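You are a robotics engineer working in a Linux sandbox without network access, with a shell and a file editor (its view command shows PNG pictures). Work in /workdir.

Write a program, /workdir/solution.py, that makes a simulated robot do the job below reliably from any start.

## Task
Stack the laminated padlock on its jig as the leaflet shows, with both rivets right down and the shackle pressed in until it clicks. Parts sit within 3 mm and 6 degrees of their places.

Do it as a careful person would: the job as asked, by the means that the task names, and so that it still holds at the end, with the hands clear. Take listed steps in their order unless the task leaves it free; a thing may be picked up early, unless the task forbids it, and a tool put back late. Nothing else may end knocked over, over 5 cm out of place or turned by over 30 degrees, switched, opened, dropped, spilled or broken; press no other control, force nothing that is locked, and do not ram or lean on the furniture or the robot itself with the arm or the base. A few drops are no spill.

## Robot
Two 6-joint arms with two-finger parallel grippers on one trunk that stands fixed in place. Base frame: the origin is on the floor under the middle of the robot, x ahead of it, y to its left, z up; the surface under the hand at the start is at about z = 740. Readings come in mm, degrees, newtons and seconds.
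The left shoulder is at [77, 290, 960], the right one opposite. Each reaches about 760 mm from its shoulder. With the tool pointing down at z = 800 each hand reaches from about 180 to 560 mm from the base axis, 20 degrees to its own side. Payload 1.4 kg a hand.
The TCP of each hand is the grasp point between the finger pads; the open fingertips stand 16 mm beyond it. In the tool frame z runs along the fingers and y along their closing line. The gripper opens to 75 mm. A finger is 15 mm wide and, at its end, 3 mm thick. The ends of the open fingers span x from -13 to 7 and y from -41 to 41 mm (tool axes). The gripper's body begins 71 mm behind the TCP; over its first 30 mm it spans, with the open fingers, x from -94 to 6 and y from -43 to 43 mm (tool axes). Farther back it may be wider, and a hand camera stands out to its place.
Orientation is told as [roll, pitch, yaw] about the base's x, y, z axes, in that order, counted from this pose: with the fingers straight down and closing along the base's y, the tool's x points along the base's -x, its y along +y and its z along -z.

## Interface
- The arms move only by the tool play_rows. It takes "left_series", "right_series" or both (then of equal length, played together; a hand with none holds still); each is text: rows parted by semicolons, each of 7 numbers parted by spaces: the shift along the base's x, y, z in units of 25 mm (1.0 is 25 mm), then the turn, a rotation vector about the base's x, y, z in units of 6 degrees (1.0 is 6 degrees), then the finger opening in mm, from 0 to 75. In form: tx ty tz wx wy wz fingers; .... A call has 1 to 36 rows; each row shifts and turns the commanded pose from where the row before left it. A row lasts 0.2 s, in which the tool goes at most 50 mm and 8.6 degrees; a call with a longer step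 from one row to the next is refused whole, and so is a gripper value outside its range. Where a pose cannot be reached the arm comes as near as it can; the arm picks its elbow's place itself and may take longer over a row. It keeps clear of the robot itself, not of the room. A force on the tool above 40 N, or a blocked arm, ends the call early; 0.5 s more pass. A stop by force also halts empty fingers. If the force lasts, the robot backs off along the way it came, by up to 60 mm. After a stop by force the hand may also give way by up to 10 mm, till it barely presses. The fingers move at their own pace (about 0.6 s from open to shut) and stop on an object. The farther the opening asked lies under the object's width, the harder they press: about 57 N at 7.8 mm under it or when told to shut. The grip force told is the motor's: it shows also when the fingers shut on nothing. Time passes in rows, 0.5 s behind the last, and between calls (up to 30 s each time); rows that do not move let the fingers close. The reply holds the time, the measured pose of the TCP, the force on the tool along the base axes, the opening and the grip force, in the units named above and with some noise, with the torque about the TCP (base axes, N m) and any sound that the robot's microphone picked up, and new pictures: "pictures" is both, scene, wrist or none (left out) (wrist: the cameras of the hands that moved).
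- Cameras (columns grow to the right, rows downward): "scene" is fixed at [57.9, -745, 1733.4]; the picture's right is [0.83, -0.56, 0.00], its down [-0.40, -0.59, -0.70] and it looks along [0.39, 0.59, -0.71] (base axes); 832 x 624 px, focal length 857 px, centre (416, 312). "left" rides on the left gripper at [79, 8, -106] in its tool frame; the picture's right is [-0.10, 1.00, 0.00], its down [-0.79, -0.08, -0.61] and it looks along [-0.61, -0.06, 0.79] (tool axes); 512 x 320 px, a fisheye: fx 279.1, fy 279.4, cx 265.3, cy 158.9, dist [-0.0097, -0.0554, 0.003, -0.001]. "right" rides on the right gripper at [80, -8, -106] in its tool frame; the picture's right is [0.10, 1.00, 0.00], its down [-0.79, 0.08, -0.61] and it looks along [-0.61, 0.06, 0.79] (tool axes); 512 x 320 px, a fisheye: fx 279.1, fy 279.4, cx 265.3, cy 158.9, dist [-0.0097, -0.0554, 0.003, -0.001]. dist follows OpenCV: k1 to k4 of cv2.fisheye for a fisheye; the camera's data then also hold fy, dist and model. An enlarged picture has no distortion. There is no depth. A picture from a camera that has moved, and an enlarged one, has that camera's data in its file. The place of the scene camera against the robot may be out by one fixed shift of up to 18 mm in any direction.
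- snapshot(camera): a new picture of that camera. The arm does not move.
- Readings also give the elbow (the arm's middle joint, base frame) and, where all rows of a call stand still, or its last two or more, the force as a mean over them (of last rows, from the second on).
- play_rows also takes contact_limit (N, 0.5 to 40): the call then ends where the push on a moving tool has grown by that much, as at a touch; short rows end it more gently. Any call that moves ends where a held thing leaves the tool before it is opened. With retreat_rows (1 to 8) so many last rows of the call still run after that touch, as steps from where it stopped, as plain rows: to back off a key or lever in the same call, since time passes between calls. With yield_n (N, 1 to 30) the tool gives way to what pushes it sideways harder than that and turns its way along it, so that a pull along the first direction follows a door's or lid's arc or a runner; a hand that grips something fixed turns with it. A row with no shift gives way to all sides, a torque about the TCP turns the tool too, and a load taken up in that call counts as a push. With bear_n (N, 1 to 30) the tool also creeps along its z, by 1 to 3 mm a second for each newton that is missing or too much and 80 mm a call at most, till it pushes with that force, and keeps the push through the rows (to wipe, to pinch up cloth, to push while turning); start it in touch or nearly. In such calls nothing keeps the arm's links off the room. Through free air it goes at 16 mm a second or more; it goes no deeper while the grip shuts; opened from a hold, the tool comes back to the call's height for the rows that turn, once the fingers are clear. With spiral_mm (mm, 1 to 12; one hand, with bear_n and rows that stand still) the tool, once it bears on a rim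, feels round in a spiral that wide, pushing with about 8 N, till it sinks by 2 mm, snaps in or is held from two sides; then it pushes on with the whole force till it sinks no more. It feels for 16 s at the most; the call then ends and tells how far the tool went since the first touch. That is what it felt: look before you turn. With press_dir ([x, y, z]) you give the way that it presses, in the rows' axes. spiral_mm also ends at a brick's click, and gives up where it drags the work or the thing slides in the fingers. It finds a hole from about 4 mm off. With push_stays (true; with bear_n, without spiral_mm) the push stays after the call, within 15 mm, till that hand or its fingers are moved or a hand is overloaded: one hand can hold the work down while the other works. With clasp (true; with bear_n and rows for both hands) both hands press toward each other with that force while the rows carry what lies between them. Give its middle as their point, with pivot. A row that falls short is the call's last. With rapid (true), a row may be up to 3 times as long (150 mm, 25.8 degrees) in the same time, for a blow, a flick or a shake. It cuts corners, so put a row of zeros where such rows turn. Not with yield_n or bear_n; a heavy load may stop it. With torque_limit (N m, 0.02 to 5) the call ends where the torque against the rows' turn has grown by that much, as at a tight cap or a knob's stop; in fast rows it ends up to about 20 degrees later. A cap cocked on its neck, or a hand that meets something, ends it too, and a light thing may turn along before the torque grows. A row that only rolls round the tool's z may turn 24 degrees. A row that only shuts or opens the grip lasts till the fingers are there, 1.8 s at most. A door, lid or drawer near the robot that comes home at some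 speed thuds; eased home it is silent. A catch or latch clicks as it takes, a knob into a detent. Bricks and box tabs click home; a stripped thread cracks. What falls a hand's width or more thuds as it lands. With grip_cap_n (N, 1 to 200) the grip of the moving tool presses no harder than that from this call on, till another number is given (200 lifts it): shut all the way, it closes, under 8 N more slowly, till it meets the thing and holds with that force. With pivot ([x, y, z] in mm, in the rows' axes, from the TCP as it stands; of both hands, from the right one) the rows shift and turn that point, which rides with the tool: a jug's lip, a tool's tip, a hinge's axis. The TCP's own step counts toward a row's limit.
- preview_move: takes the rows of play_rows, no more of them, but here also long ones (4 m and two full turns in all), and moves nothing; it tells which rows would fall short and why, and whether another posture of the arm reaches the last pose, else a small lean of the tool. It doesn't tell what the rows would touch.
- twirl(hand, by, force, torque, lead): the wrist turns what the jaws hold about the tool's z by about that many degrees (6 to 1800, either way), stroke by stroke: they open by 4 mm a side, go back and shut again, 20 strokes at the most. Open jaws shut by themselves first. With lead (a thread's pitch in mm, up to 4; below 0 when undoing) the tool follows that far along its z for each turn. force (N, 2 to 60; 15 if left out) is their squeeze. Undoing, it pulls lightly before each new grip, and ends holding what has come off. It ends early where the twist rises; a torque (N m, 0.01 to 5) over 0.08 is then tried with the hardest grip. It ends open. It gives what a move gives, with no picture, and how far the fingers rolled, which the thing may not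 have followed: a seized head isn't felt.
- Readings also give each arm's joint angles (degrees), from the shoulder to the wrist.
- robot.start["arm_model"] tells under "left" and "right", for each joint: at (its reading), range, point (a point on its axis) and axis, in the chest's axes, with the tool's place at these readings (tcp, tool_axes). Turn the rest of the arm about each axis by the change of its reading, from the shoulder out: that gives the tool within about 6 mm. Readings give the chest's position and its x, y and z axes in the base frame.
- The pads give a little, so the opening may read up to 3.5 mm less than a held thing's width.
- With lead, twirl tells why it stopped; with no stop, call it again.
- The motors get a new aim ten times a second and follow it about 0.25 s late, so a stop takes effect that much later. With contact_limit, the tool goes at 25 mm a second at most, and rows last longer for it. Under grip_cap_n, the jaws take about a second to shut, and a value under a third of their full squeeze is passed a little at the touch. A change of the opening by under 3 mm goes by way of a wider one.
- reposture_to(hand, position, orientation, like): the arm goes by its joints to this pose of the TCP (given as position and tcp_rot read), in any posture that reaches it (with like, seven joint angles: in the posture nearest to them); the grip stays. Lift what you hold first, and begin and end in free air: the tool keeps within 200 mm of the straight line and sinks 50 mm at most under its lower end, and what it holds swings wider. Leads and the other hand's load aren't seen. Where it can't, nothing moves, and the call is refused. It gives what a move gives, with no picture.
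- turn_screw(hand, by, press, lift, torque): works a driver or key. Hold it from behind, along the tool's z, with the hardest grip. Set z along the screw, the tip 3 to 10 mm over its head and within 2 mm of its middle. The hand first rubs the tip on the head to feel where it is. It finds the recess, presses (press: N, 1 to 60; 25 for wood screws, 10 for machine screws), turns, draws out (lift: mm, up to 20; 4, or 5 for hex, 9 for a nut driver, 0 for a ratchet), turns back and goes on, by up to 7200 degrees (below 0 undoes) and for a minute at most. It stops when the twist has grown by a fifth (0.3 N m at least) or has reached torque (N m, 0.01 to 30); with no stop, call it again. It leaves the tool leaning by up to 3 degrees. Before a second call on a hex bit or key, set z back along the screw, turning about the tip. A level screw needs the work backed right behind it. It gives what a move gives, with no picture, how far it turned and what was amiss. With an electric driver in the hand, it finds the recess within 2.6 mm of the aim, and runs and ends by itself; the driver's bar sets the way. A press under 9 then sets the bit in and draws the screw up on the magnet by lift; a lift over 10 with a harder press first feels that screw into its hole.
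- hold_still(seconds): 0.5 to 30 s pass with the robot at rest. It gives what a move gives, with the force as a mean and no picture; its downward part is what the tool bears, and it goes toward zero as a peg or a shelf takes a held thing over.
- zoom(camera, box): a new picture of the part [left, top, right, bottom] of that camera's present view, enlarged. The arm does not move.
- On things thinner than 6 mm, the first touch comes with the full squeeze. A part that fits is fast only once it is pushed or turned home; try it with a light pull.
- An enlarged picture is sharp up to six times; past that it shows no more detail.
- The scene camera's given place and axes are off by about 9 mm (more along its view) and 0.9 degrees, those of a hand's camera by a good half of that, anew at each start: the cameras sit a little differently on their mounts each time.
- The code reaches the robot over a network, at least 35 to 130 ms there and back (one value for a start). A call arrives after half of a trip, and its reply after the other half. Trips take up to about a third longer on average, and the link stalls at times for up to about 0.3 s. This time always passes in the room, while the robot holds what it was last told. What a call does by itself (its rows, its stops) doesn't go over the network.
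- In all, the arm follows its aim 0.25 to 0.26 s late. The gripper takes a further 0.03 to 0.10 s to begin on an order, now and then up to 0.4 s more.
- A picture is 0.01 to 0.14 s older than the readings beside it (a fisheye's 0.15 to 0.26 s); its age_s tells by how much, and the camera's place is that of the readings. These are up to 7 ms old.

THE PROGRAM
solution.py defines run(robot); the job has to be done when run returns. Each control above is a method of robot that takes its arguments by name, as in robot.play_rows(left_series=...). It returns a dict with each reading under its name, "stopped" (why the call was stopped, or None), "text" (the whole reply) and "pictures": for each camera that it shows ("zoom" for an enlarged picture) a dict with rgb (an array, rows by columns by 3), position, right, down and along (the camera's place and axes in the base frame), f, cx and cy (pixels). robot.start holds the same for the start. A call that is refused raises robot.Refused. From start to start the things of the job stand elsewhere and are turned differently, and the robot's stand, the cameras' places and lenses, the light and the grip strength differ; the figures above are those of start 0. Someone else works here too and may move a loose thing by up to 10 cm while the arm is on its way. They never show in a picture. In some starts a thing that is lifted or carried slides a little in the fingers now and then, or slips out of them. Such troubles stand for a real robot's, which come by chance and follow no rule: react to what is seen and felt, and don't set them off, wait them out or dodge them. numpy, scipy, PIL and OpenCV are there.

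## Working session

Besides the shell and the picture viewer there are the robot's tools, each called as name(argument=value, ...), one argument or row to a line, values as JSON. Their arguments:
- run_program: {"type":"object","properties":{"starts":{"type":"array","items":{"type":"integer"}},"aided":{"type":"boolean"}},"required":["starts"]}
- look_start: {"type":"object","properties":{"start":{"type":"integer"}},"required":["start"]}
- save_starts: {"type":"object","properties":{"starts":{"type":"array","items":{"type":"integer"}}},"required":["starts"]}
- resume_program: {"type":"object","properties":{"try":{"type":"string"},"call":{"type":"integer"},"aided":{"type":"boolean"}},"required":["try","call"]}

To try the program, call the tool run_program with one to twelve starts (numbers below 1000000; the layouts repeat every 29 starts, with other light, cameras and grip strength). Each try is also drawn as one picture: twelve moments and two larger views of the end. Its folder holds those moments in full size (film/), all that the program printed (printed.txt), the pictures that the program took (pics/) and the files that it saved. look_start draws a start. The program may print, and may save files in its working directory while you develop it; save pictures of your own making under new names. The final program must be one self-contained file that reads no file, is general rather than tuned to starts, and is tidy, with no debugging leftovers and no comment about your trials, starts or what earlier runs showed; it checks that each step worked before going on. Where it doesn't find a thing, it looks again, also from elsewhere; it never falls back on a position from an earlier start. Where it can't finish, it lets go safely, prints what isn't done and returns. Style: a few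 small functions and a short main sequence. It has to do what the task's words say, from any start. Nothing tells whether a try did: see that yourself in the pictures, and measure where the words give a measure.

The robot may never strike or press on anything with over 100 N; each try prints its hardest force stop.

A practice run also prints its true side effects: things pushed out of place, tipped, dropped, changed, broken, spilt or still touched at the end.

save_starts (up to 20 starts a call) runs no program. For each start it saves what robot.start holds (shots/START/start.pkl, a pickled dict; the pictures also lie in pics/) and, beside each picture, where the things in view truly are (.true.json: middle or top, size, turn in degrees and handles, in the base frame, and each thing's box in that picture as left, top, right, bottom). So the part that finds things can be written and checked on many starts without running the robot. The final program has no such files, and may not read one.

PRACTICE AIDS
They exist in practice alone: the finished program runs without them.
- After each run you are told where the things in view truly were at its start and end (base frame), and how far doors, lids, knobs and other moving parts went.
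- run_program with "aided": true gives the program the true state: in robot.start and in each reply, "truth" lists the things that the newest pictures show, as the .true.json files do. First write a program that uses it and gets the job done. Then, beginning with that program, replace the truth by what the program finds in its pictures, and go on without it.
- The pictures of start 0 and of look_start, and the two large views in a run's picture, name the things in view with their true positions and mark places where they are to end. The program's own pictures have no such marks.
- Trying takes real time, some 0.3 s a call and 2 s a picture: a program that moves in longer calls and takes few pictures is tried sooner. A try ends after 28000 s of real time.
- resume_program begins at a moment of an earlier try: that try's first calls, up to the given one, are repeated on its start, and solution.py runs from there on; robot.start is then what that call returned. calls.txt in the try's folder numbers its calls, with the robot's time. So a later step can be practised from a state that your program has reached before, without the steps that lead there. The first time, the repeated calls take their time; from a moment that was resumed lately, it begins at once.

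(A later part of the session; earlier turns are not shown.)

```bash
cd /workdir && ls && wc -l dev/*.py && cat build.sh && cat dev/p0_head.py dev/p1_geom.py dev/p2_fit.py
```

```text
__pycache__
build.sh
cal3.py
cal4.py
calib.py
dev
er.py
ev.py
ev2.py
fs.py
gp.py
jd.py
jd2.py
kin.py
lg.sh
lib.py
mv.py
old
pics
plot.py
rec.py
replay.py
runs
sc1.py
shots
show.py
sl.py
solution.py
st.py
start0
t1.py
t10.py
t11.py
t12.py
t13.py
t14.py
t2.py
t3.py
t4.py
t5.py
t6.py
t7.py
t8.py
t9.py
v.py
   45 dev/base0.py
   83 dev/dbg.py
   11 dev/draw.py
   22 dev/e1.py
   20 dev/e2.py
   14 dev/e3.py
   30 dev/e4.py
   13 dev/e5.py
   27 dev/e6.py
   45 dev/e7.py
   17 dev/e8.py
   30 dev/jbase.py
   36 dev/p0_head.py
  144 dev/p1_geom.py
  168 dev/p2_fit.py
  207 dev/p3_shapes.py
  169 dev/p4_hand.py
   95 dev/p5_spot.py
  163 dev/p6_bench.py
  279 dev/p7_work.py
 1618 total
#!/bin/bash
# build.sh [STOP] [RESUME]  -> development build;  build.sh final -> clean build
cd /workdir
P="dev/p0_head.py dev/p1_geom.py dev/p2_fit.py dev/p3_shapes.py dev/p4_hand.py dev/p5_spot.py dev/p6_bench.py dev/p7_work.py"
if [ "$1" = final ]; then cat $P | grep -v '#D$' > solution.py
else (cat $P dev/draw.py; echo "STOP, RESUME, DROPS = ${1:-99}, '${2:-}', [${DROPS:-}]"; cat dev/dbg.py) > solution.py; fi
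python -m py_compile solution.py && wc -l solution.py
import copy
import itertools

import cv2
import numpy as np
from numpy.linalg import inv, norm
from scipy.spatial import ConvexHull
from scipy.spatial.transform import Rotation as Rot


DOWN = np.diag([-1., 1, -1])
JOINTS = [0, 1, 3, 4, 5, 6]
ROW_UNITS = np.array([25., 25, 25, 6, 6, 6])

TABLE = 741.5
PEDESTAL, PIN_TIPS, RISER = 6.2, 41.2, 10.
RIVET_STANDS, SHACKLE_STAND = [(-50, -48), (-2, -48)], (36.4, 24.2)
WOOD, STEEL = (150, 112, 76), (170, 172, 178)


SURE, FAIR = .55, .42
LEVEL = [3, 3, .1, 0, 0, 6]
FRICTION = np.array([.1, .85, .45, .4, .3, .2])
STICKY = np.array([1, 6, 3, .3, .2, .03])
WEIGHTS = np.array([1, 1, .4, .4, .3, .5])
SLACK = np.array([.1, .15, .25, .25, .2, .1])


class Trouble(Exception):
    """Something that keeps a step from going on, but may be put right."""


class Failure(Exception):
    """Something that ends the job."""


# ---------------------------------------------------------------- geometry

def pose(p=(0, 0, 0), R=None):
    T = np.eye(4)
    T[:3, 3] = p
    if R is not None:
        T[:3, :3] = R
    return T


def turn(axis, degrees):
    return Rot.from_euler(axis, degrees, degrees=True).as_matrix()


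def apply(T, P):
    return np.asarray(P, float) @ T[:3, :3].T + T[:3, 3]


def unit(v):
    return v / (np.linalg.norm(v, axis=-1, keepdims=True) + 1e-12)


def nudge(T, step):
    """T shifted (mm) and turned (degrees) about its own axes."""
    return T @ pose(step[:3], Rot.from_rotvec(step[3:], degrees=True).as_matrix())


def between(A, B):
    """The step that nudges A onto B."""
    D = inv(A) @ B
    return np.r_[D[:3, 3], Rot.from_matrix(D[:3, :3]).as_rotvec(degrees=True)]


def moved(T, step):
    """T shifted (mm) and turned (degrees) about the room's axes, through its own origin."""
    return pose(T[:3, 3] + step[:3], Rot.from_rotvec(step[3:], degrees=True).as_matrix() @ T[:3, :3])


def offset(A, B):
    """The step that moves A onto B."""
    return np.r_[B[:3, 3] - A[:3, 3], Rot.from_matrix(B[:3, :3] @ A[:3, :3].T).as_rotvec(degrees=True)]


def raised(T, height):
    return pose((0, 0, height)) @ T


def tool_at(p, yaw=0., lean=0., roll=0.):
    """The tool at p, turned by yaw, its fingers leaning forward and sideways from straight down."""
    return pose(p, turn('z', yaw) @ turn('x', roll) @ turn('y', -lean) @ DOWN)


def yaw_of(T):
    return np.degrees(np.arctan2(-T[0, 1], T[1, 1]))


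def tilt_of(T):
    return np.degrees(np.arccos(min(1, abs(T[2, 2]))))


def angle_between(a, b):
    return np.degrees(np.arccos(np.clip(np.dot(a, b), -1, 1)))


def rectangle(hx, hy, corner=0., at=(0, 0)):
    """Outline of a rectangle, anticlockwise, with rounded corners."""
    arc = np.radians([0, 30, 60, 90] if corner else [0])
    return np.vstack([np.c_[sx * (hx - corner) + corner * np.cos(arc + k * np.pi / 2),
                            sy * (hy - corner) + corner * np.sin(arc + k * np.pi / 2)]
                      for k, (sx, sy) in enumerate([(1, 1), (-1, 1), (-1, -1), (1, -1)])]) + at


def disc(r, at=(0, 0), n=12):
    a = np.arange(n) * 2 * np.pi / n
    return r * np.c_[np.cos(a), np.sin(a)] + at


def lifted(outline, z):
    return np.c_[outline, np.full(len(outline), float(z))]


class Solid:
    """A convex body, kept as its corners and its bounding planes."""

    def __init__(self, corners, planes=None):
        self.corners = np.asarray(corners, float)
        self.planes = np.unique(ConvexHull(corners).equations.round(6), axis=0) if planes is None else planes

    def at(self, T):
        return Solid(apply(T, self.corners), self.planes @ inv(T))

    def gap(self, P):
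        return (P @ self.planes[:, :3].T + self.planes[:, 3]).max(1)

    def hides(self, eye, P, margin):
        """Which points lie behind the body, grown by margin, as seen from eye."""
        a = self.planes[:, :3] @ eye + self.planes[:, 3] - margin
        b = (P - eye) @ self.planes[:, :3].T
        t = -a / np.where(np.abs(b) < 1e-9, 1e-9, b)
        enter, leave = np.where(b < 0, t, 0).max(1), np.where(b < 0, np.inf, t).min(1)
        clear = 1 - (2 * max(margin, 0) + 1) / np.linalg.norm(P - eye, axis=1)
        return (enter < leave) & (enter < clear)


def prism(outline, z0, z1):
    return Solid(np.vstack([lifted(outline, z0), lifted(outline, z1)]))


# Edge samples are rows of: point (3), direction (3), weight.

def lines(A, B, step=2., weight=1.):
    rows = [np.zeros((0, 7))]
    for a, b in zip(np.atleast_2d(A), np.atleast_2d(B)):
        n = int(np.linalg.norm(b - a) / step + .93) or 1
        P = a + (np.arange(n)[:, None] + .5) / n * (b - a)
        rows.append(np.c_[P, np.tile(unit(b - a), (n, 1)), np.full(n, weight)])
    return np.vstack(rows)


def loop(outline, z, step=2., weight=1.):
    P = lifted(outline, z)
    return lines(P, np.roll(P, -1, 0), step, weight)


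def ring(r, at, z, n=16, weight=1.):
    u = disc(1, n=n)
    return np.c_[lifted(r * u + at, z), -u[:, 1], u[:, 0], np.zeros(n), np.full(n, weight)]


def facing(edges, eye):
    """Which samples of an anticlockwise level loop have their outer side toward eye."""
    sight = eye - edges[:, :3]
    return edges[:, 4] * sight[:, 0] - edges[:, 3] * sight[:, 1] > 0


def rod(axis, r, eye, weight=1.):
    """Both contours of a round bar along a row of points."""
    along = unit(np.gradient(axis, axis=0))
    side = unit(np.cross(along, axis - eye)) * r
    return np.vstack([np.c_[axis + s * side, along, np.full(len(axis), weight)] for s in (1, -1)])


def upright(at, z0, z1, n):
    return np.linspace([*at, z0], [*at, z1], n)
# ---------------------------------------------------------------- fitting shapes to pictures

def camera_of(picture):
    axes = np.c_[picture['right'], picture['down'], picture['along']]
    return pose(picture['position'], Rot.from_matrix(axes).as_matrix())


def vivid(change):
    """A change of colour, with its hue weighted over its brightness."""
    return 2.65 * change - 1.65 * change.mean(-1, keepdims=True)


def grain_of(image):
    """For each pixel, the direction across its edge, as cosine and sine of the doubled angle; 0 where there is none."""
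    dx, dy = [vivid(2 * change) for change in np.gradient(image, axis=(1, 0))]
    xx, yy, xy = (dx * dx).mean(2), (dy * dy).mean(2), (dx * dy).mean(2)
    return np.dstack([xx - yy, 2 * xy]) / (xx + yy + .1 ** 2)[..., None]


def doubled(normal):
    return np.c_[normal[:, 0] ** 2 - normal[:, 1] ** 2, 2 * normal.prod(1)]


def bands(grain, blur):
    return cv2.GaussianBlur(grain, (0, 0), blur) - .6 * cv2.GaussianBlur(grain, (0, 0), 3 * blur)


def peaks(response, count, apart=5):
    """Flat indices of the highest local maxima of a map."""
    tops = np.flatnonzero(response == cv2.dilate(response, np.ones((apart, apart))))
    return tops[np.argsort(-response.flat[tops])[:count]]


class View:
    """An undistorted picture.

    T is the camera's pose, blockers are the solids in its way, in its own axes, and free the pixels whose edges count."""

    def __init__(self, picture):
        self.T = camera_of(picture)
        self.f, self.centre = picture['f'], np.array([picture['cx'], picture['cy']]) - .5
        self.rgb = np.asarray(picture['rgb'])[..., :3]
        self.size = np.array(self.rgb.shape[1::-1])
        self.image = cv2.GaussianBlur(np.log(self.rgb.astype(np.float32) + 25), (0, 0), .7)
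        self.grain, self.free, self.blockers = grain_of(self.image), np.ones(self.rgb.shape[:2], np.float32), []

    def past(self, solids, margin):
        """The same view with more solids in its way."""
        view = copy.copy(self)
        view.blockers = self.blockers + [(solid.at(inv(self.T)), margin) for solid in solids]
        return view

    def without(self, shape):
        """The same view with the edges struck out that a shape in the room accounts for."""
        view, edges = copy.copy(self), self.edges_of(shape, pose())
        view.free = self.free.copy()
        width = 2 + 1.2 * self.f / norm(edges[:, :3] - self.T[:3, 3], axis=1)
        for a, b, w in zip(*[self.pixels(edges[:, :3] + k * edges[:, 3:6]).round().astype(int).tolist() for k in (-1.2, 1.2)], width):
            cv2.line(view.free, a, b, 0, int(w))
        view.grain = self.grain * view.free[..., None]
        return view

    def pixels(self, P):
        C = apply(inv(self.T), P)
        return C[..., :2] / np.maximum(C[..., 2:], 1) * self.f + self.centre

    def sees(self, P):
        uv, C = self.pixels(P), apply(inv(self.T), P)
        ok = ((uv > 3) & (uv < self.size - 4)).all(1)
        for solid, margin in self.blockers:
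            ok[ok] = ~solid.hides(np.zeros(3), C[ok], margin)
        return ok

    def sample(self, uv, image=None):
        uv = uv.astype(np.float32)
        return cv2.remap(self.image if image is None else image, uv[..., 0], uv[..., 1],
                         cv2.INTER_LINEAR, borderMode=cv2.BORDER_REPLICATE)

    def edges_of(self, shape, T):
        """The samples of a shape that this view can see."""
        edges = shape(apply(inv(T), self.T[:3, 3]))
        return edges[self.sees(apply(T, edges[:, :3]))]

    def project(self, edges, T):
        uv = self.pixels(apply(T, edges[:, :3]))
        along = unit(self.pixels(apply(T, edges[:, :3] + .1 * edges[:, 3:6])) - uv)
        return uv, along[:, ::-1] * [1, -1]

    def match(self, uv, normal, spread):
        """For each sample, the offset along its normal to the likeliest edge, and that edge's strength."""
        offsets = np.arange(-int(2.5 * spread) - 3, int(2.5 * spread) + 4.)
        grid = uv[:, None] + offsets[:, None] * normal[:, None]
        side = normal[:, None, ::-1] * [1.3, -1.3]
        colour = (self.sample(grid - side) + self.sample(grid) + self.sample(grid + side)) / 3
        g = np.sqrt((vivid(colour[:, 2:] - colour[:, :-2]) ** 2).mean(2))
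        before, here, after = g[:, :-2], g[:, 1:-1], g[:, 2:]
        offsets = offsets[2:-2] + (after - before) / (2 * np.maximum(2 * here - before - after, 1e-6))
        strength = here ** 2 / (here ** 2 + .07 ** 2) * ((here >= before) & (here > after)) * self.sample(grid[:, 2:-2], self.free)
        best = (strength * here ** .3 * np.exp(-.5 * np.clip(offsets / spread, -9, 9) ** 2)).argmax(1)
        rows = np.arange(len(uv))
        return np.clip(offsets[rows, best], -99, 99), strength[rows, best]


def guesses(view, shape, T, give, count):
    """Poses about T at which the shape's edges run along the grain of the picture."""
    edges = view.edges_of(shape, T)
    if len(edges) < 10:
        return []
    edges = edges[::len(edges) // 250 + 1]
    uv, normal = view.project(edges, T)
    grain = doubled(normal) * edges[:, 6:]
    flow = np.array([100 * (view.pixels(apply(nudge(T, step / 100), edges[:, :3])) - uv).ravel() for step in np.diag(give)])
    modes, sizes, _ = np.linalg.svd(flow, full_matrices=False)
    sizes = sizes / len(uv) ** .5
    found = [(0, k * modes[:, 2]) for k in np.linspace(-2.4, 2.4, 7)]
    for k, n, span, blur, keep in ((0, 41, 2.6, max(sizes * [.065, 0, .3, .6, 0, 0]), 2), (2, 11, .65, sizes[4] / 2, 1)):
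        grid = np.stack(np.meshgrid(np.linspace(-span, span, n), np.linspace(-2.6, 2.6, n)), -1).reshape(-1, 2) @ modes[:, k:k + 2].T
        starts, found, image = found, [], bands(view.grain, np.clip(blur, 1.5, 7))
        for steps in (start + grid for _, start in starts):
            response = (view.sample(uv + (steps @ flow).reshape(len(steps), -1, 2), image) * grain).sum((1, 2))
            response *= np.exp(-.02 * (steps ** 2).sum(1))
            found += [(response[i], steps[i]) for i in peaks(response.reshape(n, n), keep)]
    distinct = []
    for _, step in sorted(found, key=lambda guess: -guess[0]):
        if all(norm((step - other) @ modes * sizes) > 3 for other in distinct):
            distinct.append(step)
    return [nudge(T, step * give) for step in distinct[:count]]


def fit(view, shape, T, give, anchor):
    """Moves T till the shape's edges lie on edges of the picture; gives the pose and its score.

    give is how far each of its shifts (mm) and turns (degrees) may be from the anchor pose."""
    stiff = 1 / np.maximum(give, 1e-3) ** 2
    for spread in (6, 4, 3, 2, 1.5, 1, 1):
        edges = view.edges_of(shape, T)
        if len(edges) < 4:
            return T, 0.
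        uv, normal = view.project(edges, T)
        gap, strength = view.match(uv, normal, spread)
        M = inv(view.T) @ T
        C = apply(M, edges[:, :3])
        push = np.c_[normal, -(normal * C[:, :2]).sum(1) / C[:, 2]] * view.f / C[:, 2:] @ M[:3, :3]
        J, step, away = np.c_[push, np.radians(np.cross(edges[:, :3], push))], np.zeros(6), between(anchor, T)
        for scale in np.array([1.5, 1, .7, .5, .5]) * spread:
            trust = strength * edges[:, 6] / (1 + ((gap - J @ step) / scale) ** 2) ** 2 / (1 + .5 * spread ** 2)
            step = np.linalg.solve(J.T * trust @ J + np.diag(stiff), J.T @ (trust * gap) - stiff * away)
        T = nudge(T, step)
    return T, score(view, shape, T)


def score(view, shape, T):
    """The share of the shape's visible edges that lie on edges of the picture."""
    edges = view.edges_of(shape, T)
    if not len(edges):
        return 0.
    gap, strength = view.match(*view.project(edges, T), 1.)
    return edges[:, 6] @ (strength * np.exp(-.5 * (gap / .9) ** 2)) / (edges[:, 6].sum() + 8)


def best(fits):
    return max(fits, key=lambda found: found[1], default=(None, 0.))


def seek(view, shape, T, give, count=4):
    """Like fit, for a shape that may lie farther from T than its edges lie from other edges."""
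    give = np.asarray(give, float)
    return best(fit(view, shape, start, give, T) for start in [T, *guesses(view, shape, T, give, count)])
```

```bash
cd /workdir && cat dev/p3_shapes.py dev/p4_hand.py
```

```text
# ---------------------------------------------------------------- what things look like
# A shape is a function that gives the edge samples which can be seen from a point, all in the thing's own axes.

def joined(*shapes):
    return lambda eye: np.vstack([np.zeros((0, 7))] + [shape(eye) if callable(shape) else shape for shape in shapes])


def placed(shape, T):
    def edges(eye):
        rows = shape(apply(inv(T), eye))
        return np.c_[apply(T, rows[:, :3]), rows[:, 3:6] @ T[:3, :3].T, rows[:, 6]]
    return edges


def behind(shape, solids, margin=-.4):
    def edges(eye):
        rows = shape(eye)
        for solid in solids:
            rows = rows[~solid.hides(eye, rows[:, :3], margin)]
        return rows
    return edges


def below(shape, z):
    def edges(eye):
        rows = shape(eye)
        return rows[rows[:, 2] < z]
    return edges


def front(edges):
    return lambda eye: edges[facing(edges, eye)]


def back(edges):
    return lambda eye: edges[~facing(edges, eye)]


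def block(outline, z0, z1, step=2.):
    return joined(loop(outline, z1, step), front(loop(outline, z0, step)))


def shaft(r, at, z0, z1, n=10):
    return lambda eye: rod(upright(at, z0, z1, n), r, eye)


def turned(profile, at=(0, 0), n=36):
    """Points all round a turned body with this profile of radii and heights."""
    return np.vstack([lifted(disc(r, at, n), z) for r, z in profile])


def contour(points, step=1.5, weight=1.):
    """The outline of the convex body that has these corners."""
    def edges(eye):
        sight = (points - eye) @ np.linalg.svd([points[0] - eye])[2].T
        corners = points[cv2.convexHull(np.float32(sight[:, 1:] / sight[:, :1]), returnPoints=False).ravel()]
        corners = np.vstack([corners, corners[0]])
        way = np.r_[0, norm(np.diff(corners, axis=0), axis=1).cumsum()]
        here, ahead = [np.c_[tuple(np.interp(np.arange(0, way[-1] - .5, step) + on, way, c) for c in corners.T)] for on in (0, .5)]
        return np.c_[(here + ahead) / 2, unit(ahead - here), np.full(len(here), weight)]
    return edges


def can(r, at, z0, z1):
    return joined(ring(r, at, z1, 20), front(ring(r, at, z0, 20)), shaft(r, at, z0 + 1, z1 - 1, 8))


def fingers(opening):
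    def one(side):
        def line(a, b, n):
            a, b = [np.array([x, side * (opening / 2 + y), z]) for x, y, z in (a, b)]
            return lines(a, b, norm(b - a) / n)
        return np.vstack([line((6, 2.99, 14.5), (6.2, 7.52, -11.4), 16), line((6.2, 7.52, -11.4), (6.5, 19.3, -40), 20),
                          line((6, 1.1, 16), (6, 2.1, 16), 3), line((4, 0, 15.8), (-4.5, 0, 15.8), 5),
                          line((-5.9, 0, 15.8), (-29.2, 0, -15), 24)])
    return joined(one(1), one(-1))


def finger_sections(opening, side):
    """Corners of the cuts through a finger, from its tip to the gripper's body."""
    cuts = [(16, -5.9, 3), (-12, -27, 7.6), (-41, -55, 19.6), (-64, -94, 27)]
    return np.array([[(x, side * (opening / 2 + y), z) for x in (6.2, far) for y in (0, thick)] for z, far, thick in cuts])


def gripper_solids(opening):
    cuts = [finger_sections(opening, side) for side in (1, -1)]
    return [Solid(np.vstack(cut[k:k + 2])) for cut in cuts for k in range(3)] + [prism(rectangle(50, 45, at=(-44, 0)), -101, -64)]


def gripper_cloud(opening):
    """Points all over the fingers, the gripper's body and its camera."""
    square = np.array(list(itertools.product(np.linspace(-1, 1, 6), repeat=2)))
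    points = [lifted(square * (22, 30) + (79, 0), -84), lifted(square * (50, 45) + (-44, 0), -64)]
    for side in (1, -1):
        cuts = finger_sections(opening, side)
        rails = np.vstack([np.linspace(a, b, 10) for a, b in zip(cuts, cuts[1:])])
        points.append(np.linspace(rails[:, :2], rails[:, 2:], 7).reshape(-1, 3))
    return np.vstack(points)


class Thing:
    """Something of known shape and colour, its y along its long side.

    T is its pose, stacked its shape on top of the stack, and lying its tilt when it has fallen over.
    necks are the places (point, direction, width) across which it can be gripped to be moved about."""

    def __init__(self, name, shape, solids, outline, top, colour, lying=0, necks=()):
        self.name, self.shape, self.solids, self.colour = name, shape, solids, np.log(np.add(colour, 25.))
        self.outline, self.top, self.lying, self.T, self.stacked = outline, top, lying, None, shape
        self.width, self.length = np.ptp(outline, axis=0)
        self.round, self.middle = self.length < self.width + .1, np.array([0, 0, top / 2])
        self.squat = lying and top < self.width
        self.necks = necks if lying else [((0, 0, 3.5), (0, 1, 0), self.width)]

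    def bodies(self):
        return [solid.at(self.T) for solid in self.solids]

    def corners(self, T=None):
        return apply(self.T if T is None else T, np.vstack([solid.corners for solid in self.solids]))

    def fallen(self, step):
        """The turns in which it may lie, so many degrees apart."""
        return [turn('z', yaw) @ turn('y', side * self.lying) for yaw in range(0, 360, step) for side in (1, -1)[:2 - self.round]]

    def border(self):
        """Points just inside and just outside its top face."""
        rim = loop(self.outline, self.top, self.width / 4)
        out = np.cross(rim[:, 3:6], [0, 0, 1]) * np.clip(self.width / 14, 2, 7)
        return rim[:, :3] - out, rim[:, :3] + out


def board(name, hx, hy, thickness, colour, shapes=(), solids=()):
    outline = rectangle(hx, hy)
    screws = [ring(3.5, at, .9, 12) for at in rectangle(hx - 6.8, hy - 6.8)]
    thing = Thing(name, joined(block(outline, -thickness, 0, 3.), *screws, *shapes),
                  [prism(outline, -thickness, 0), *solids], outline, 0, colour)
    thing.level = TABLE + thickness
    return thing


def make_jig():
    pedestal, pins = rectangle(15, 36), [(9.5, 25), (-9.5, -25)]
    shapes = [block(pedestal, 0, PEDESTAL), loop(rectangle(4.6, 31.3, at=(33.5, 0)), 0), *[shaft(2, at, 10, 38, 12) for at in pins]]
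    return board('jig', 43.8, 57.8, 9.1, (85, 100, 115), shapes,
                 [prism(pedestal, 0, PEDESTAL), *[prism(disc(2, at, 6), 0, PIN_TIPS) for at in pins]])


def make_plate_tray():
    risers = [rectangle(10, 26.5, at=(x, y)) for x in (-64, 0, 64) for y in (-48, 48)]
    return board('plate tray', 97, 89, 6.4, WOOD, [], [prism(riser, 0, RISER) for riser in risers])


def make_parts_tray():
    blocks = [(rectangle(5.2, 8, at=(-49.5, 0)), 0, 9.6), (rectangle(9.9, 28, at=SHACKLE_STAND), 0, 22.1)]
    return board('parts tray', 80, 75, 6.5, WOOD, [block(*b) for b in blocks] + [can(6.24, at, 0, 14.3) for at in RIVET_STANDS],
                 [prism(*b) for b in blocks] + [prism(disc(6.24, at), 0, 14.3) for at in RIVET_STANDS])


def make_plate(name, colour, *holes):
    outline = rectangle(16.5, 32, 7)
    layers = [front(loop(outline, z, 4., .3)) for z in (5 / 3, 10 / 3)]
    holes = joined(*[ring(2.43, at, 5, 12) for at in rectangle(9.5, 25)], *holes)
    plate = Thing(name, joined(block(outline, 0, 5), *layers, holes), [prism(outline, 0, 5)], outline, 5, colour)
    plate.stacked = joined(back(loop(outline, 5)), holes)
    return plate


def make_plates():
    legs = [ring(5.27, (0, y), 5, 20) for y in (-17, 17)]
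    half = np.array([(7.5, 12.1), (5.3, 12.1), (5.3, 18), (2.6, 22.3), (-2.6, 22.3), (-5.3, 18), (-5.3, 12.1), (-7.5, 12.1)])
    return [make_plate('keyhole plate', (50, 105, 195), ring(5.33, (0, 0), 5, 20)),
            *[make_plate('core plate', (160, 162, 170), ring(8.45, (0, 0), 5, 28), *legs) for _ in range(3)],
            make_plate('latch plate', (165, 135, 40), loop(np.vstack([half, -half]), 5)),
            make_plate('shackle plate', (55, 54, 58), *legs)]


def make_cylinder():
    body, stem = [(7.3, 0), (7.9, .8), (7.9, 14.2), (7.3, 15)], [(2.45, 14), (2.45, 19.3), (2.03, 19.72)]
    solids = [Solid(turned(body, n=12)), Solid(turned(stem, n=8))]
    shape = behind(joined(contour(turned(body)), contour(turned(stem), 1.2)), solids)
    return Thing('lock cylinder', shape, solids, disc(7.9), 15, (185, 140, 35), 90)


def make_bar():
    outline = rectangle(6.94, 11.55, 2.75)
    return Thing('locking bar', joined(block(outline, 0, 4.3, 1.2), ring(3.2, (0, 0), 4.3)), [prism(outline, 0, 4.3)], outline, 4.3, (175, 100, 45))


def make_rivet():
    shank, head = [(.4, 0), (1.92, 2.2), (1.92, 32)], [(3.6, 30), (4.1, 30.5), (4.1, 32.7), (3.08, 34)]
    solids = [Solid(turned(shank, n=8)), Solid(turned(head, n=12))]
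    shape = behind(joined(contour(turned(shank), 1.2, .7), contour(turned(head), .8), ring(3.08, (0, 0), 34, 14)), solids)
    return Thing('rivet', shape, solids, disc(4.1), 34, STEEL, 86, [((0, 0, z), (0, 0, 1), 3.84) for z in (10, 20)])


def make_shackle():
    """Its long leg is at +y."""
    bow = np.array([(0, 17 * np.cos(a), 42.9 + 17 * np.sin(a)) for a in np.linspace(0, np.pi, 25)])
    axis = np.vstack([upright((0, 17), 3, 41, 20), bow, upright((0, -17), 41, 13.3, 15)])
    ball = 4.7 * np.vstack([np.eye(3), -np.eye(3), unit(np.array(list(itertools.product((-1, 1), repeat=3))))])
    knots = np.vstack([(0, 17, 4.7), bow[::6], (0, -17, 15)])
    solids = [Solid(np.vstack([a + ball, b + ball])) for a, b in zip(knots, knots[1:])]
    ends = [below(contour(turned([(3.45, z), (4.66, z + 1.8), (4.66, 40)], (0, y)), .8, .6), z + 2) for y, z in ((17, 0), (-17, 10.3))]
    necks = [(axis[k], axis[k + 1] - axis[k - 1], 9.3) for k in (6, 14, 24, 28, 32, 36, 40, 51)]
    return Thing('shackle', joined(lambda eye: rod(axis, 4.66, eye), *ends), solids, rectangle(4.7, 21.7), 60, STEEL, 90, necks)


# ---------------------------------------------------------------- the arms

class Hand:
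    """One arm. The motors tell the pose read, which is off by error; aim is the pose last commanded.

    part is what the fingers hold, hold its pose in the tool's axes, taken that pose as it was gripped,
    source where it came from, and tries how often it may yet be taken to its seat with this grasp."""

    def __init__(self, robot, side):
        self.robot, self.side, self.model = robot, side, robot.start['arm_model'][side]
        self.lens, self.sign = robot.start['pictures'][side], 1 if side == 'left' else -1
        self.grip, self.heard, self.tries = 75, '', 0
        self.part = self.hold = self.taken = self.source = None
        self.error, self.sag, self.skew, self.twist, self.fixes = np.zeros(6), np.zeros(6), pose(), 0, []
        self.note(robot.start)
        self.aim = self.located_at = self.read
        self.mount = inv(self.read) @ camera_of(self.lens)

    @property
    def T(self):
        return moved(self.read, self.error_at(self.read))

    def error_at(self, read):
        """The error last found, carried over to another place: the room may be turned by twist against the arm."""
        x, y = read[:2, 3] - self.located_at[:2, 3]
        return self.error + [-self.twist * y, self.twist * x, 0, 0, 0, 0]

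    def reading_at(self, T):
        return moved(T, -self.error_at(moved(T, -self.error)))

    def note(self, reply):
        self.reply, self.opening = reply, reply[self.side + '_opening']
        self.joints = np.array(reply[self.side + '_joint angles'], float)
        self.read = pose(reply[self.side + '_position'], turn('xyz', reply[self.side + '_tcp_rot']) @ DOWN)
        self.heard += str(reply.get('heard', ''))
        self.carry()

    def carry(self):
        if self.part:
            self.part.T = self.T @ self.hold

    def chain(self, joints):
        """The tool's pose at these joint angles, and its Jacobian in mm and degrees."""
        model, T, axes = self.model, pose(self.reply['chest position']), []
        for i in JOINTS:
            axis, point = unit(np.array(model['axis'][i], float)), np.array(model['point'][i], float)
            axes.append((T[:3, :3] @ axis, apply(T, point)))
            R = Rot.from_rotvec(axis * (joints[i] - model['at'][i]), degrees=True).as_matrix()
            T = T @ pose(point - R @ point, R)
        T = T @ pose(model['tcp'], Rot.from_matrix(np.transpose(model['tool_axes'])).as_matrix())
        return T, np.array([[*np.radians(np.cross(axis, T[:3, 3] - point)), *axis] for axis, point in axes]).T

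    def bend(self, goal):
        """How far the elbow is bent at that pose; 0 if the arm does not get there with its joints off their limits."""
        goal, joints = self.reading_at(goal), np.array(self.model['at'], float)
        low, high = (np.array(self.model['range'], float) + [4, -4])[JOINTS].T
        low[2] = 15
        for _ in range(16):
            T, J = self.chain(joints)
            if norm(offset(T, goal)) < .2:
                return joints[3]
            joints[JOINTS] = np.clip(joints[JOINTS] + np.clip(np.linalg.solve(J, offset(T, goal)), -20, 20), low, high)
        return 0

    def strain(self, goal):
        """A cost that grows as the arm nears full stretch, where it no longer follows well."""
        bend = self.bend(goal)
        return max(0, 52 - bend) / 4 + max(0, 38 - bend) if bend > 24 else np.inf

    def play(self, poses, **options):
        rows = []
        for T in poses:
            rows.append(' '.join(f'{v:.5f}' for v in [*offset(self.aim, T) / ROW_UNITS, self.grip]))
            self.aim = T
        self.note(self.robot.play_rows(**{self.side + '_series': ';'.join(rows)}, **options))
        log('  play', self.side[0], len(rows), 'read-aim', offset(self.aim, self.read), 'F', np.array(self.reply[self.side + '_wrist_force']), 'open', self.opening, self.reply['stopped'] or '', sound(self.reply))  #D
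        if self.reply['stopped'] or norm(offset(self.aim, self.read)[:3]) > 40:
            self.aim = self.read
            raise Trouble(f"the {self.side} arm was stopped ({self.reply['stopped']})")

    def path(self, corners, pace):
        """Poses a row apart on straight lines through the corners."""
        poses = [self.aim]
        for corner in corners:
            start, step = poses[-1], offset(poses[-1], corner)
            n = int(max(norm(step[:3]) / pace, norm(step[3:]) / 5)) + 1
            poses += [moved(start, step * (k + 1) / n) for k in range(n)]
        return poses[1:] + poses[-1:]

    def aim_for(self, goal, start):
        """The command that brings the tool from start to goal against its joints' sag and friction."""
        J = self.chain(self.joints)[1]
        way = np.linalg.solve(J, offset(start, goal))
        return moved(self.reading_at(goal), J @ (self.sag + .8 * FRICTION * np.tanh(way / SLACK)))

    def go(self, *goals, pace=25.):
        poses = self.path([self.aim_for(goal, start) for start, goal in zip((self.T, *goals), goals)], pace)
        for k in range(0, len(poses), 36):
            self.play(poses[k:k + 36])

    def miss(self, goal):
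        return norm(offset(self.T, goal) * WEIGHTS)

    def settle(self, goal, within, rounds=5):
        """Moves to a goal nearby and corrects till the readings are within so many mm of it.

        The last corrections fall mostly to the wrist, which sticks less than shoulder and elbow."""
        wanted = None
        for k in range(rounds):
            if self.miss(goal) < within:
                break
            J = self.chain(self.joints)[1]
            if wanted is not None:
                self.sag = np.clip(self.sag + .3 * np.linalg.solve(J, offset(self.T, wanted)), -FRICTION / 2, FRICTION / 2)
            A = J * WEIGHTS[:, None]
            way = np.linalg.solve(A.T @ A + np.diag(STICKY / (1 + self.miss(goal) ** 2 / 4)), A.T @ (offset(self.T, goal) * WEIGHTS))
            wanted = moved(self.T, J @ way)
            self.go(wanted, pace=12.)
        log(' settle', k, offset(goal, self.T), 'sag', self.sag)  #D

    def fingers_to(self, opening):
        self.grip = opening
        self.play([self.aim] * 3)

    def shift(self, step, about):
        """Adds a step, made about that pose, to the command."""
        self.play([moved(about, step) @ inv(about) @ self.aim] * 2)

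    def box_for(self, points):
        """The part of the fisheye picture that holds these points of the room."""
        points = apply(inv(self.T @ self.skew @ self.mount), points)
        radial = norm(points[:, :2], axis=1, keepdims=True) + 1e-9
        angle = np.minimum(np.arctan2(radial, points[:, 2:]), 1.1)
        bent = angle * np.polyval([*self.lens['dist'][::-1], 1], angle ** 2)
        uv = np.clip(self.lens['f'] * bent * points[:, :2] / radial + [self.lens['cx'], self.lens['cy']], 0, [512, 320])
        middle, half = (uv.min(0) + uv.max(0)) / 2, np.maximum(np.ptp(uv, axis=0) / 2, 40)
        return [int(v) for v in np.r_[np.maximum(middle - half, 0), np.minimum(middle + half, [512, 320])]]

    def look(self, points):
        """An enlarged view of these points of the room."""
        view = View(self.robot.zoom(camera=self.side, box=self.box_for(points))['pictures']['zoom'])
        self.read = moved(self.read, np.r_[view.T[:3, 3] - (self.read @ self.mount)[:3, 3], 0, 0, 0])
        self.carry()
        view.T = self.T @ self.skew @ inv(self.read) @ view.T
        return view.past([solid.at(self.T) for solid in gripper_solids(self.opening)], 1.)

    def calibrate(self):
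        """Finds how the camera sits on the gripper from a view of the open fingers."""
        for _ in range(3):
            view = self.look(apply(self.T, [(6, y, z) for y in (-65, 65) for z in (-30, 30)]))
            view.blockers = []
            T, quality = seek(view, fingers(75), self.T, [7, 7, 7, .35, .35, .35], 8)
            show(view, [(fingers(75), T)], 'self %.2f' % quality, between(self.T, T))  #D
            if quality > .55:
                self.skew = inv(T) @ self.T @ self.skew
                return
            self.go(moved(self.T, np.array([10, 25 * self.sign, -10, 0, 0, 0])))
        raise Trouble(f'the {self.side} camera does not show its fingers')

    def correct(self, view, seen, true):
        """Takes in that what the view shows at the pose seen is at the pose true."""
        self.error, self.located_at = offset(self.read, true @ inv(seen) @ self.T), self.read
        self.fixes.append([*self.read[:2, 3], *self.error[:2]])
        x, y, dx, dy = (self.fixes - np.mean(self.fixes, 0)).T
        self.twist = (x @ dy - y @ dx) / (x @ x + y @ y + 2500)
        view.T = true @ inv(seen) @ view.T
        self.carry()
```

```bash
cd /workdir && cat dev/p5_spot.py dev/p6_bench.py
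```

```text
# ---------------------------------------------------------------- finding things

def bodies_of(things):
    return [body for thing in things for body in thing.bodies()]


def box_about(p, hx, hy):
    return lifted(rectangle(hx, hy, at=p[:2]), p[2])


def plan_about(middle, level, reach, pitch):
    """A level square grid of points."""
    steps = np.arange(-reach, reach, pitch)
    return np.dstack([*np.meshgrid(steps + middle[0], steps + middle[1]), np.full((len(steps),) * 2, level)])


def matches(plan, turns, maps, anchor, apart):
    """The poses at which the maps, one for each turn, peak; anchor is the thing's point that lies on the plan."""
    which, response = np.argmax(maps, 0), np.max(maps, 0)
    found = [k for k in peaks(response, 6, apart) if response.flat[k] > .4 * response.max()]
    return [pose(plan.reshape(-1, 3)[k], turns[which.flat[k]]) @ pose(-np.array(anchor)) for k in found]


def colour_matches(view, thing, level, middle, reach):
    """Level poses within reach of middle at which the thing's top face stands out by its colour."""
    pitch = np.clip(thing.width / 14, 1.5, 3)
    plan = plan_about(middle, level + thing.top, reach, pitch)
    n, shade = len(plan), view.sample(view.pixels(plan)) - thing.colour
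    grey = shade.mean(2, keepdims=True)
    unlike = ((shade - grey) ** 2).sum(2) / (.12 + .2 * thing.colour.std()) ** 2 + (grey[..., 0] / .45) ** 2
    like = np.float32(np.where(view.sees(plan.reshape(-1, 3)).reshape(n, n), np.exp(-.5 * unlike), .15))
    turns, maps = [turn('z', yaw) for yaw in ([0] if thing.round else range(-85, 91, 5))], []
    for R in turns:
        shifts = np.round(np.array(thing.border()) @ R.T / pitch).astype(int)
        pad = np.abs(shifts).max()
        padded = np.pad(like, pad, constant_values=.15)
        inside, outside = [sum(padded[pad + y:, pad + x:][:n, :n] for x, y, _ in shift) / len(shift) for shift in shifts]
        maps.append(inside - outside)
    return matches(plan, turns, maps, (0, 0, thing.top), 9)


def outline_matches(view, part, level, middle, reach):
    """Poses within reach of middle at which the outline of the fallen part runs along edges of the picture."""
    pitch, centre = .6, np.r_[middle[:2], level]
    plan, eye = plan_about(middle, level, reach, pitch), view.T[:3, 3] - centre
    uv, half = view.pixels(plan), int((.6 * part.top + 15) / pitch)
    shown = view.sample(uv, view.free) * view.sees(plan.reshape(-1, 3)).reshape(uv.shape[:2])
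    grain = bands(grain_of(view.sample(uv)) * shown[..., None], 1.2 + part.length / 40)
    turns, maps = part.fallen(8), []
    for R in turns:
        edges, stencil = placed(part.shape, pose(-R @ part.middle, R))(eye), np.zeros((2 * half + 1, 2 * half + 1, 2), np.float32)
        here, ahead = [(P - (P - eye) * P[:, 2:] / (P[:, 2:] - eye[2]))[:, :2] for P in (edges[:, :3], edges[:, :3] + .1 * edges[:, 3:6])]
        np.add.at(stencil, tuple(np.round(here[:, ::-1] / pitch + half).astype(int).T), -doubled(unit(ahead - here)) * edges[:, 6:])
        maps.append(sum(cv2.filter2D(grain[..., k], -1, stencil[..., k], borderType=cv2.BORDER_CONSTANT) for k in (0, 1)) / edges[:, 6].sum())
    return matches(plan, turns, maps, part.middle, 21)


def landed(view, part, T, solids):
    """T slid along the line of sight till the part's lowest side lies on what is under it."""
    middle, corners = apply(T, part.middle), part.corners(T)
    base, sight = corners[:, 2].min(), view.T[:3, 3] - middle
    foot = [*corners[corners[:, 2] < base + .7, :2].mean(0), base + .1]
    shifts = np.outer(TABLE + np.arange(0, 50, .2) - base, sight / sight[2])
    free = view.sees(middle + shifts)
    for solid in solids:
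        free &= solid.gap(foot + shifts) > 0
    return pose(shifts[free.argmax()]) @ T


def seek_part(view, part, T, give, count, R=np.eye(3)):
    """Like seek, with give about level axes through the part's middle; it starts turned by R about these."""
    level = pose(apply(T, part.middle))
    own = pose(R=R) @ inv(level) @ T
    found, quality = seek(view, placed(part.shape, own), level, give, count)
    return found @ own, quality


def sightings(view, part, middle, reach, solids):
    """The likeliest poses of a part that lies loose within reach of middle."""
    for finder in [colour_matches] * (part.top < 20) + [outline_matches] * (part.lying > 0):
        fits = [seek_part(view, part, landed(view, part, T, solids), LEVEL, 2) for T in finder(view, part, TABLE + 12, middle, reach)]
        log('  sightings', [(apply(T, part.middle).round().tolist(), round(float(q), 2)) for T, q in fits])  #D
        yield from [T for T, quality in sorted(fits, key=lambda found: -found[1])[:3] if quality > .15]


def scrutinise(view, part, T, solids):
    """The pose of a loose part near T; a squat one may stand or lie any way. It counts as tilted only if that fits clearly better."""
    turns = [R @ T[:3, :3].T for R in [np.eye(3), *part.fallen(20)]] if part.squat else [np.eye(3)]
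    plain = best(seek_part(view, part, T, LEVEL, 2, R) for R in turns)
    free = best(seek_part(view, part, plain[0], [4, 4, 4, 10, 10, 10], 2, turn('xy', tilt)) for tilt in [(0, 0), *disc(22, n=6)])
    borne = seek_part(view, part, landed(view, part, free[0], solids), [1, 1, .1, 2, 2, 2], 0)
    log('  scrutinise', part.name, '%.2f' % plain[1], apply(plain[0], part.middle), 'borne %.2f' % borne[1], apply(borne[0], part.middle), '%.0f' % tilt_of(borne[0]), 'free %.2f' % free[1], apply(free[0], part.middle), '%.0f' % tilt_of(free[0]))  #D
    return best([plain, (borne[0], borne[1] - .04), (free[0], free[1] - .1 if free[0][2, 3] > borne[0][2, 3] else 0)])


class Bench:
    """The two hands, of which hand is at work, and all that is known about the things before them."""

    def __init__(self, robot):
        self.left, self.right = Hand(robot, 'left'), Hand(robot, 'right')
        self.hand = self.left
        self.jig, self.plate_tray, self.parts_tray = make_jig(), make_plate_tray(), make_parts_tray()
        self.plates = make_plates()
        self.smalls = [make_rivet(), make_rivet(), make_shackle(), make_cylinder(), make_bar()]
        self.stands = dict(zip(self.smalls, [*RIVET_STANDS, SHACKLE_STAND]))
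        self.stack, self.things = [], [self.jig, self.plate_tray, self.parts_tray, *self.plates, *self.smalls]

    def near(self, point, reach, but=None):
        known = [thing for thing in self.things if thing.T is not None and thing is not but]
        return [thing for thing in known if norm(thing.T[:2, 3] - point[:2]) < reach + thing.length * .6]

    def travel(self, hand, goal):
        """Takes the hand to goal, clear over all that stands between."""
        load = np.vstack([gripper_cloud(hand.grip), *([hand.part.corners(hand.hold)] if hand.part else [])])
        boxes = np.array([(body.corners.min(0), body.corners.max(0)) for body in bodies_of(self.near(goal[:3, 3], 600, hand.part))]).reshape(-1, 2, 3)
        way = offset(hand.T, goal)
        line, levels = [moved(hand.T, way * share) for share in np.linspace(0, 1, int(norm(way * [1, 1, 0, 2, 2, 2]) / 25) + 2)], []
        for T in line:
            P = apply(T, load)
            over = ((P[:, None, :2] > boxes[:, 0, :2] - 25) & (P[:, None, :2] < boxes[:, 1, :2] + 25)).all(2)
            levels.append(T[2, 3] + max(0, ((over * boxes[:, 1, 2]).max(1, initial=TABLE) + 20 - P[:, 2]).max()))
        rising, falling = [np.maximum.accumulate(np.maximum(z, z[1:] + z[-1:])) for z in (levels, levels[::-1])]
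        line = [raised(T, z - T[2, 3]) for T, z in zip(line, np.minimum(rising, falling[::-1]))]
        if min(hand.bend(line[-1]), hand.bend(goal)) < 22:
            raise Trouble(f'the {hand.side} arm cannot reach {goal[:3, 3].round()}')
        hand.sag /= 2
        hand.go(*line, goal)

    def park(self, hand):
        if hand.sign * hand.T[1, 3] < 290:
            self.travel(hand, tool_at((350, 310 * hand.sign, 920), 0, 15))

    def make_room(self, hand):
        """Sets that hand to work, with the other one out of its way."""
        self.park(self.left if hand is self.right else self.right)
        self.hand = hand
        return hand

    def side_of(self, point):
        return self.left if point[1] > self.jig.T[1, 3] else self.right

    def lookouts(self, hand, middle):
        """Takes the hand from one lookout over that place to the next."""
        for dx, dy, lean in ((0, 0, 15), (0, 60, 15), (0, -60, 20), (-70, 0, 10), (40, 0, 30)):
            goal = tool_at((np.clip(middle[0] - 91, 290, 460) + dx, middle[1] + dy * hand.sign, 950), 0, lean)
            if hand.bend(goal) > 25:
                self.travel(hand, goal)
                yield

    def locate(self, hand, view, things, cover=None):
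        """Sets the hand's error by known things in the view; cover may hide some of them."""
        tool, doubt = hand.T, 1.2 + min(norm(offset(hand.located_at, hand.read) * [1, 1, 1, 3, 3, 3]) / 25, 5)
        buried = [thing for thing in self.stack if thing in self.plates][:-1]
        shapes = [placed(thing.stacked if thing in self.stack else thing.shape, thing.T) for thing in things if thing not in buried]
        edges = placed(behind(joined(*shapes), bodies_of(things)), inv(tool))(apply(inv(tool), view.T[:3, 3]))
        clear, T, quality = view.past(cover.bodies(), 1.5) if cover else view, tool, 0
        for wider, count in ((0, 4), (4, 8), (12, 12)):
            if quality < SURE:
                found, better = seek(clear, joined(edges), tool, (doubt + wider) * np.array([1, 1, 1, .3, .3, .3]), count)
                T, quality = (found, better) if better > quality + .05 else (T, quality)
        DRAWN.append((joined(edges), T, copy.copy(clear))); log(' locate %.2f doubt %.1f' % (quality, doubt), offset(T, tool), 'twist %.3f' % hand.twist)  #D
        if quality < (FAIR if norm(offset(T, tool)[:3]) < 2 * doubt + 2 else SURE):
            return False
        hand.correct(view, T, tool)
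        return True

    def overlook(self, hand, middle, reach, but):
        """A wide view about middle, by which the hand's error is set."""
        view = hand.look(box_about(middle, reach, reach))
        self.locate(hand, view, self.near(middle, 1.5 * reach, but), hand.part)
        show(view, DRAWN, 'overlook')  #D
        return view

    def find_board(self, hand, view, board, middle):
        """Finds a board anywhere in the view and sets the hand's error by it."""
        starts = colour_matches(view, board, board.level, middle, 230)[:3]
        T, quality = best(seek(view, board.shape, T, [6, 6, 10, 3, 3, 3], 2) for T in starts)
        show(view, [(board.shape, T)] if starts else [], f'{board.name} {quality:.2f}', between(pose(), T) if starts else '')  #D
        if quality < SURE:
            return False
        if board.T is None:
            board.T = pose([*T[:2, 3], board.level], turn('z', yaw_of(T)))
        hand.correct(view, T, board.T)
        return True

    def find_part(self, hand, view, part, middle, reach, seats=()):
        """Takes a close look at a part's stand, at these seats, and wherever it may lie loose within reach of middle."""
        others = self.near(middle, 1.5 * reach, part)
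        solids, fits = bodies_of(others), []
        known = behind(joined(*[placed(thing.shape, thing.T) for thing in others], *[contour(solid.corners) for solid in solids]), solids)
        view = view.without(known).past(solids, -.8)
        stands = [self.parts_tray.T @ pose([*self.stands[part], 0])] if part in self.stands else []
        held = [(T, [1, 1, .5, 2.5, 2.5, 2]) for T in stands] + [(T, [1, 1, 3, 2, 2, 2]) for T in seats]
        for T, give in itertools.chain(held, ((T, None) for T in sightings(view, part, middle, reach, solids))):
            if len(view.edges_of(part.shape, T)) > 20:
                close = hand.look(np.vstack([part.corners(T), box_about(apply(T, part.middle), 30, 30)])).without(known).past(solids, -.8)
                fits.append(seek(close, part.shape, T, give) if give else scrutinise(close, part, T, solids))
                show(close, [(part.shape, fits[-1][0])], f'{part.name} {fits[-1][1]:.2f}', apply(fits[-1][0], part.middle), 'tilt %.0f' % tilt_of(fits[-1][0]), truth(part, fits[-1][0]))  #D
                if fits[-1][1] > SURE:
                    break
        T, quality = best(fits)
        if quality > FAIR:
            part.T = T
        return quality > FAIR

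    def survey(self, hand, tray, parts):
        """Finds the jig, a tray and the parts that belong on it."""
        middle = np.array([515, 90 * hand.sign - 40, TABLE])
        for _ in self.lookouts(hand, middle):
            view = hand.look(box_about(middle, 140, 220))
            if self.find_board(hand, view, self.jig, middle) & self.find_board(hand, view, tray, middle):
                view = self.overlook(hand, tray.T[:3, 3], 110, None)
                if all([self.find_part(hand, view, part, tray.T[:3, 3], 150) for part in parts if part.T is None]):
                    return
        raise Failure('not found: ' + ', '.join(thing.name for thing in (self.jig, tray, *parts) if thing.T is None))

    def search(self, part, place, seats=()):
        """Finds a part anew, first about that place and then farther off."""
        for middle in lifted(np.vstack([place[:2], disc(170, place[:2], 6)]), TABLE):
            hand = self.make_room(self.side_of(middle))
            for _ in self.lookouts(hand, middle):
                if self.find_part(hand, self.overlook(hand, middle, 130, part), part, middle, 150, seats):
                    return
        raise Failure(f'the {part.name} is not found')

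    def refit(self, view, part, shape, T, tight, loose, margin=.06):
        """The pose of the part's shape near T, and whether it is far off; it takes a clearly better fit to believe that."""
        view = view.past(bodies_of(self.near(T[:3, 3], 60, part)), -.4)
        close, quality = seek(view, shape, T, tight, 1)
        far, better = seek(view, shape, T, loose)
        log(' refit', part.name, '%.2f' % quality, between(T, close), '%.2f' % better, between(T, far))  #D
        DRAWN.append((shape, far if better > quality + margin else close, copy.copy(view)))  #D
        if len(view.edges_of(shape, T)) < 12:
            return T, False
        if max(quality, better - margin) < FAIR - .07 * part.round:
            raise Trouble(f'the {part.name} is not seen where it should be')
        return (far, True) if better > quality + margin else (close, False)

    def watch_part(self, hand, part):
        """Looks at a loose part; renews the hand's error and the part's pose."""
        level = pose(apply(part.T, part.middle))
        view, own = hand.look(np.vstack([part.corners(), box_about(level[:3, 3], 22, 40)])), inv(level) @ part.T
        self.locate(hand, view, self.near(level[:3, 3], 70))
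        part.T = self.refit(view, part, placed(part.shape, own), level, [1, 1, .1, .2, .2, 1.5], [4, 4, 1, 5, 5, 6])[0] @ own

    def watch_jig(self, hand, part):
        """Looks at the stack and at a part held over it or left on it; renews the hand's error and the part's pose."""
        view = hand.look(np.vstack([part.corners(), apply(self.jig.T, box_about([0, 0, PEDESTAL], 24, 42))]))
        if hand.part:
            part.T, slid = self.refit(view, part, part.shape, hand.T @ hand.taken, [.7, .3, .7, .5, 2, .4], [4, 1, 4, 2, 10, 1.5], .1)
            hand.hold = inv(hand.T) @ part.T
            hand.taken = hand.hold if slid else hand.taken
        if not self.locate(hand, view, [self.jig, *self.stack], part):
            raise Trouble('the jig is not seen where it should be')
        if not hand.part:
            part.T, _ = self.refit(view, part, part.stacked, part.T, [.4, .4, .5, .3, .3, .7], [.6, .6, 4, 4, 4, 2])
```

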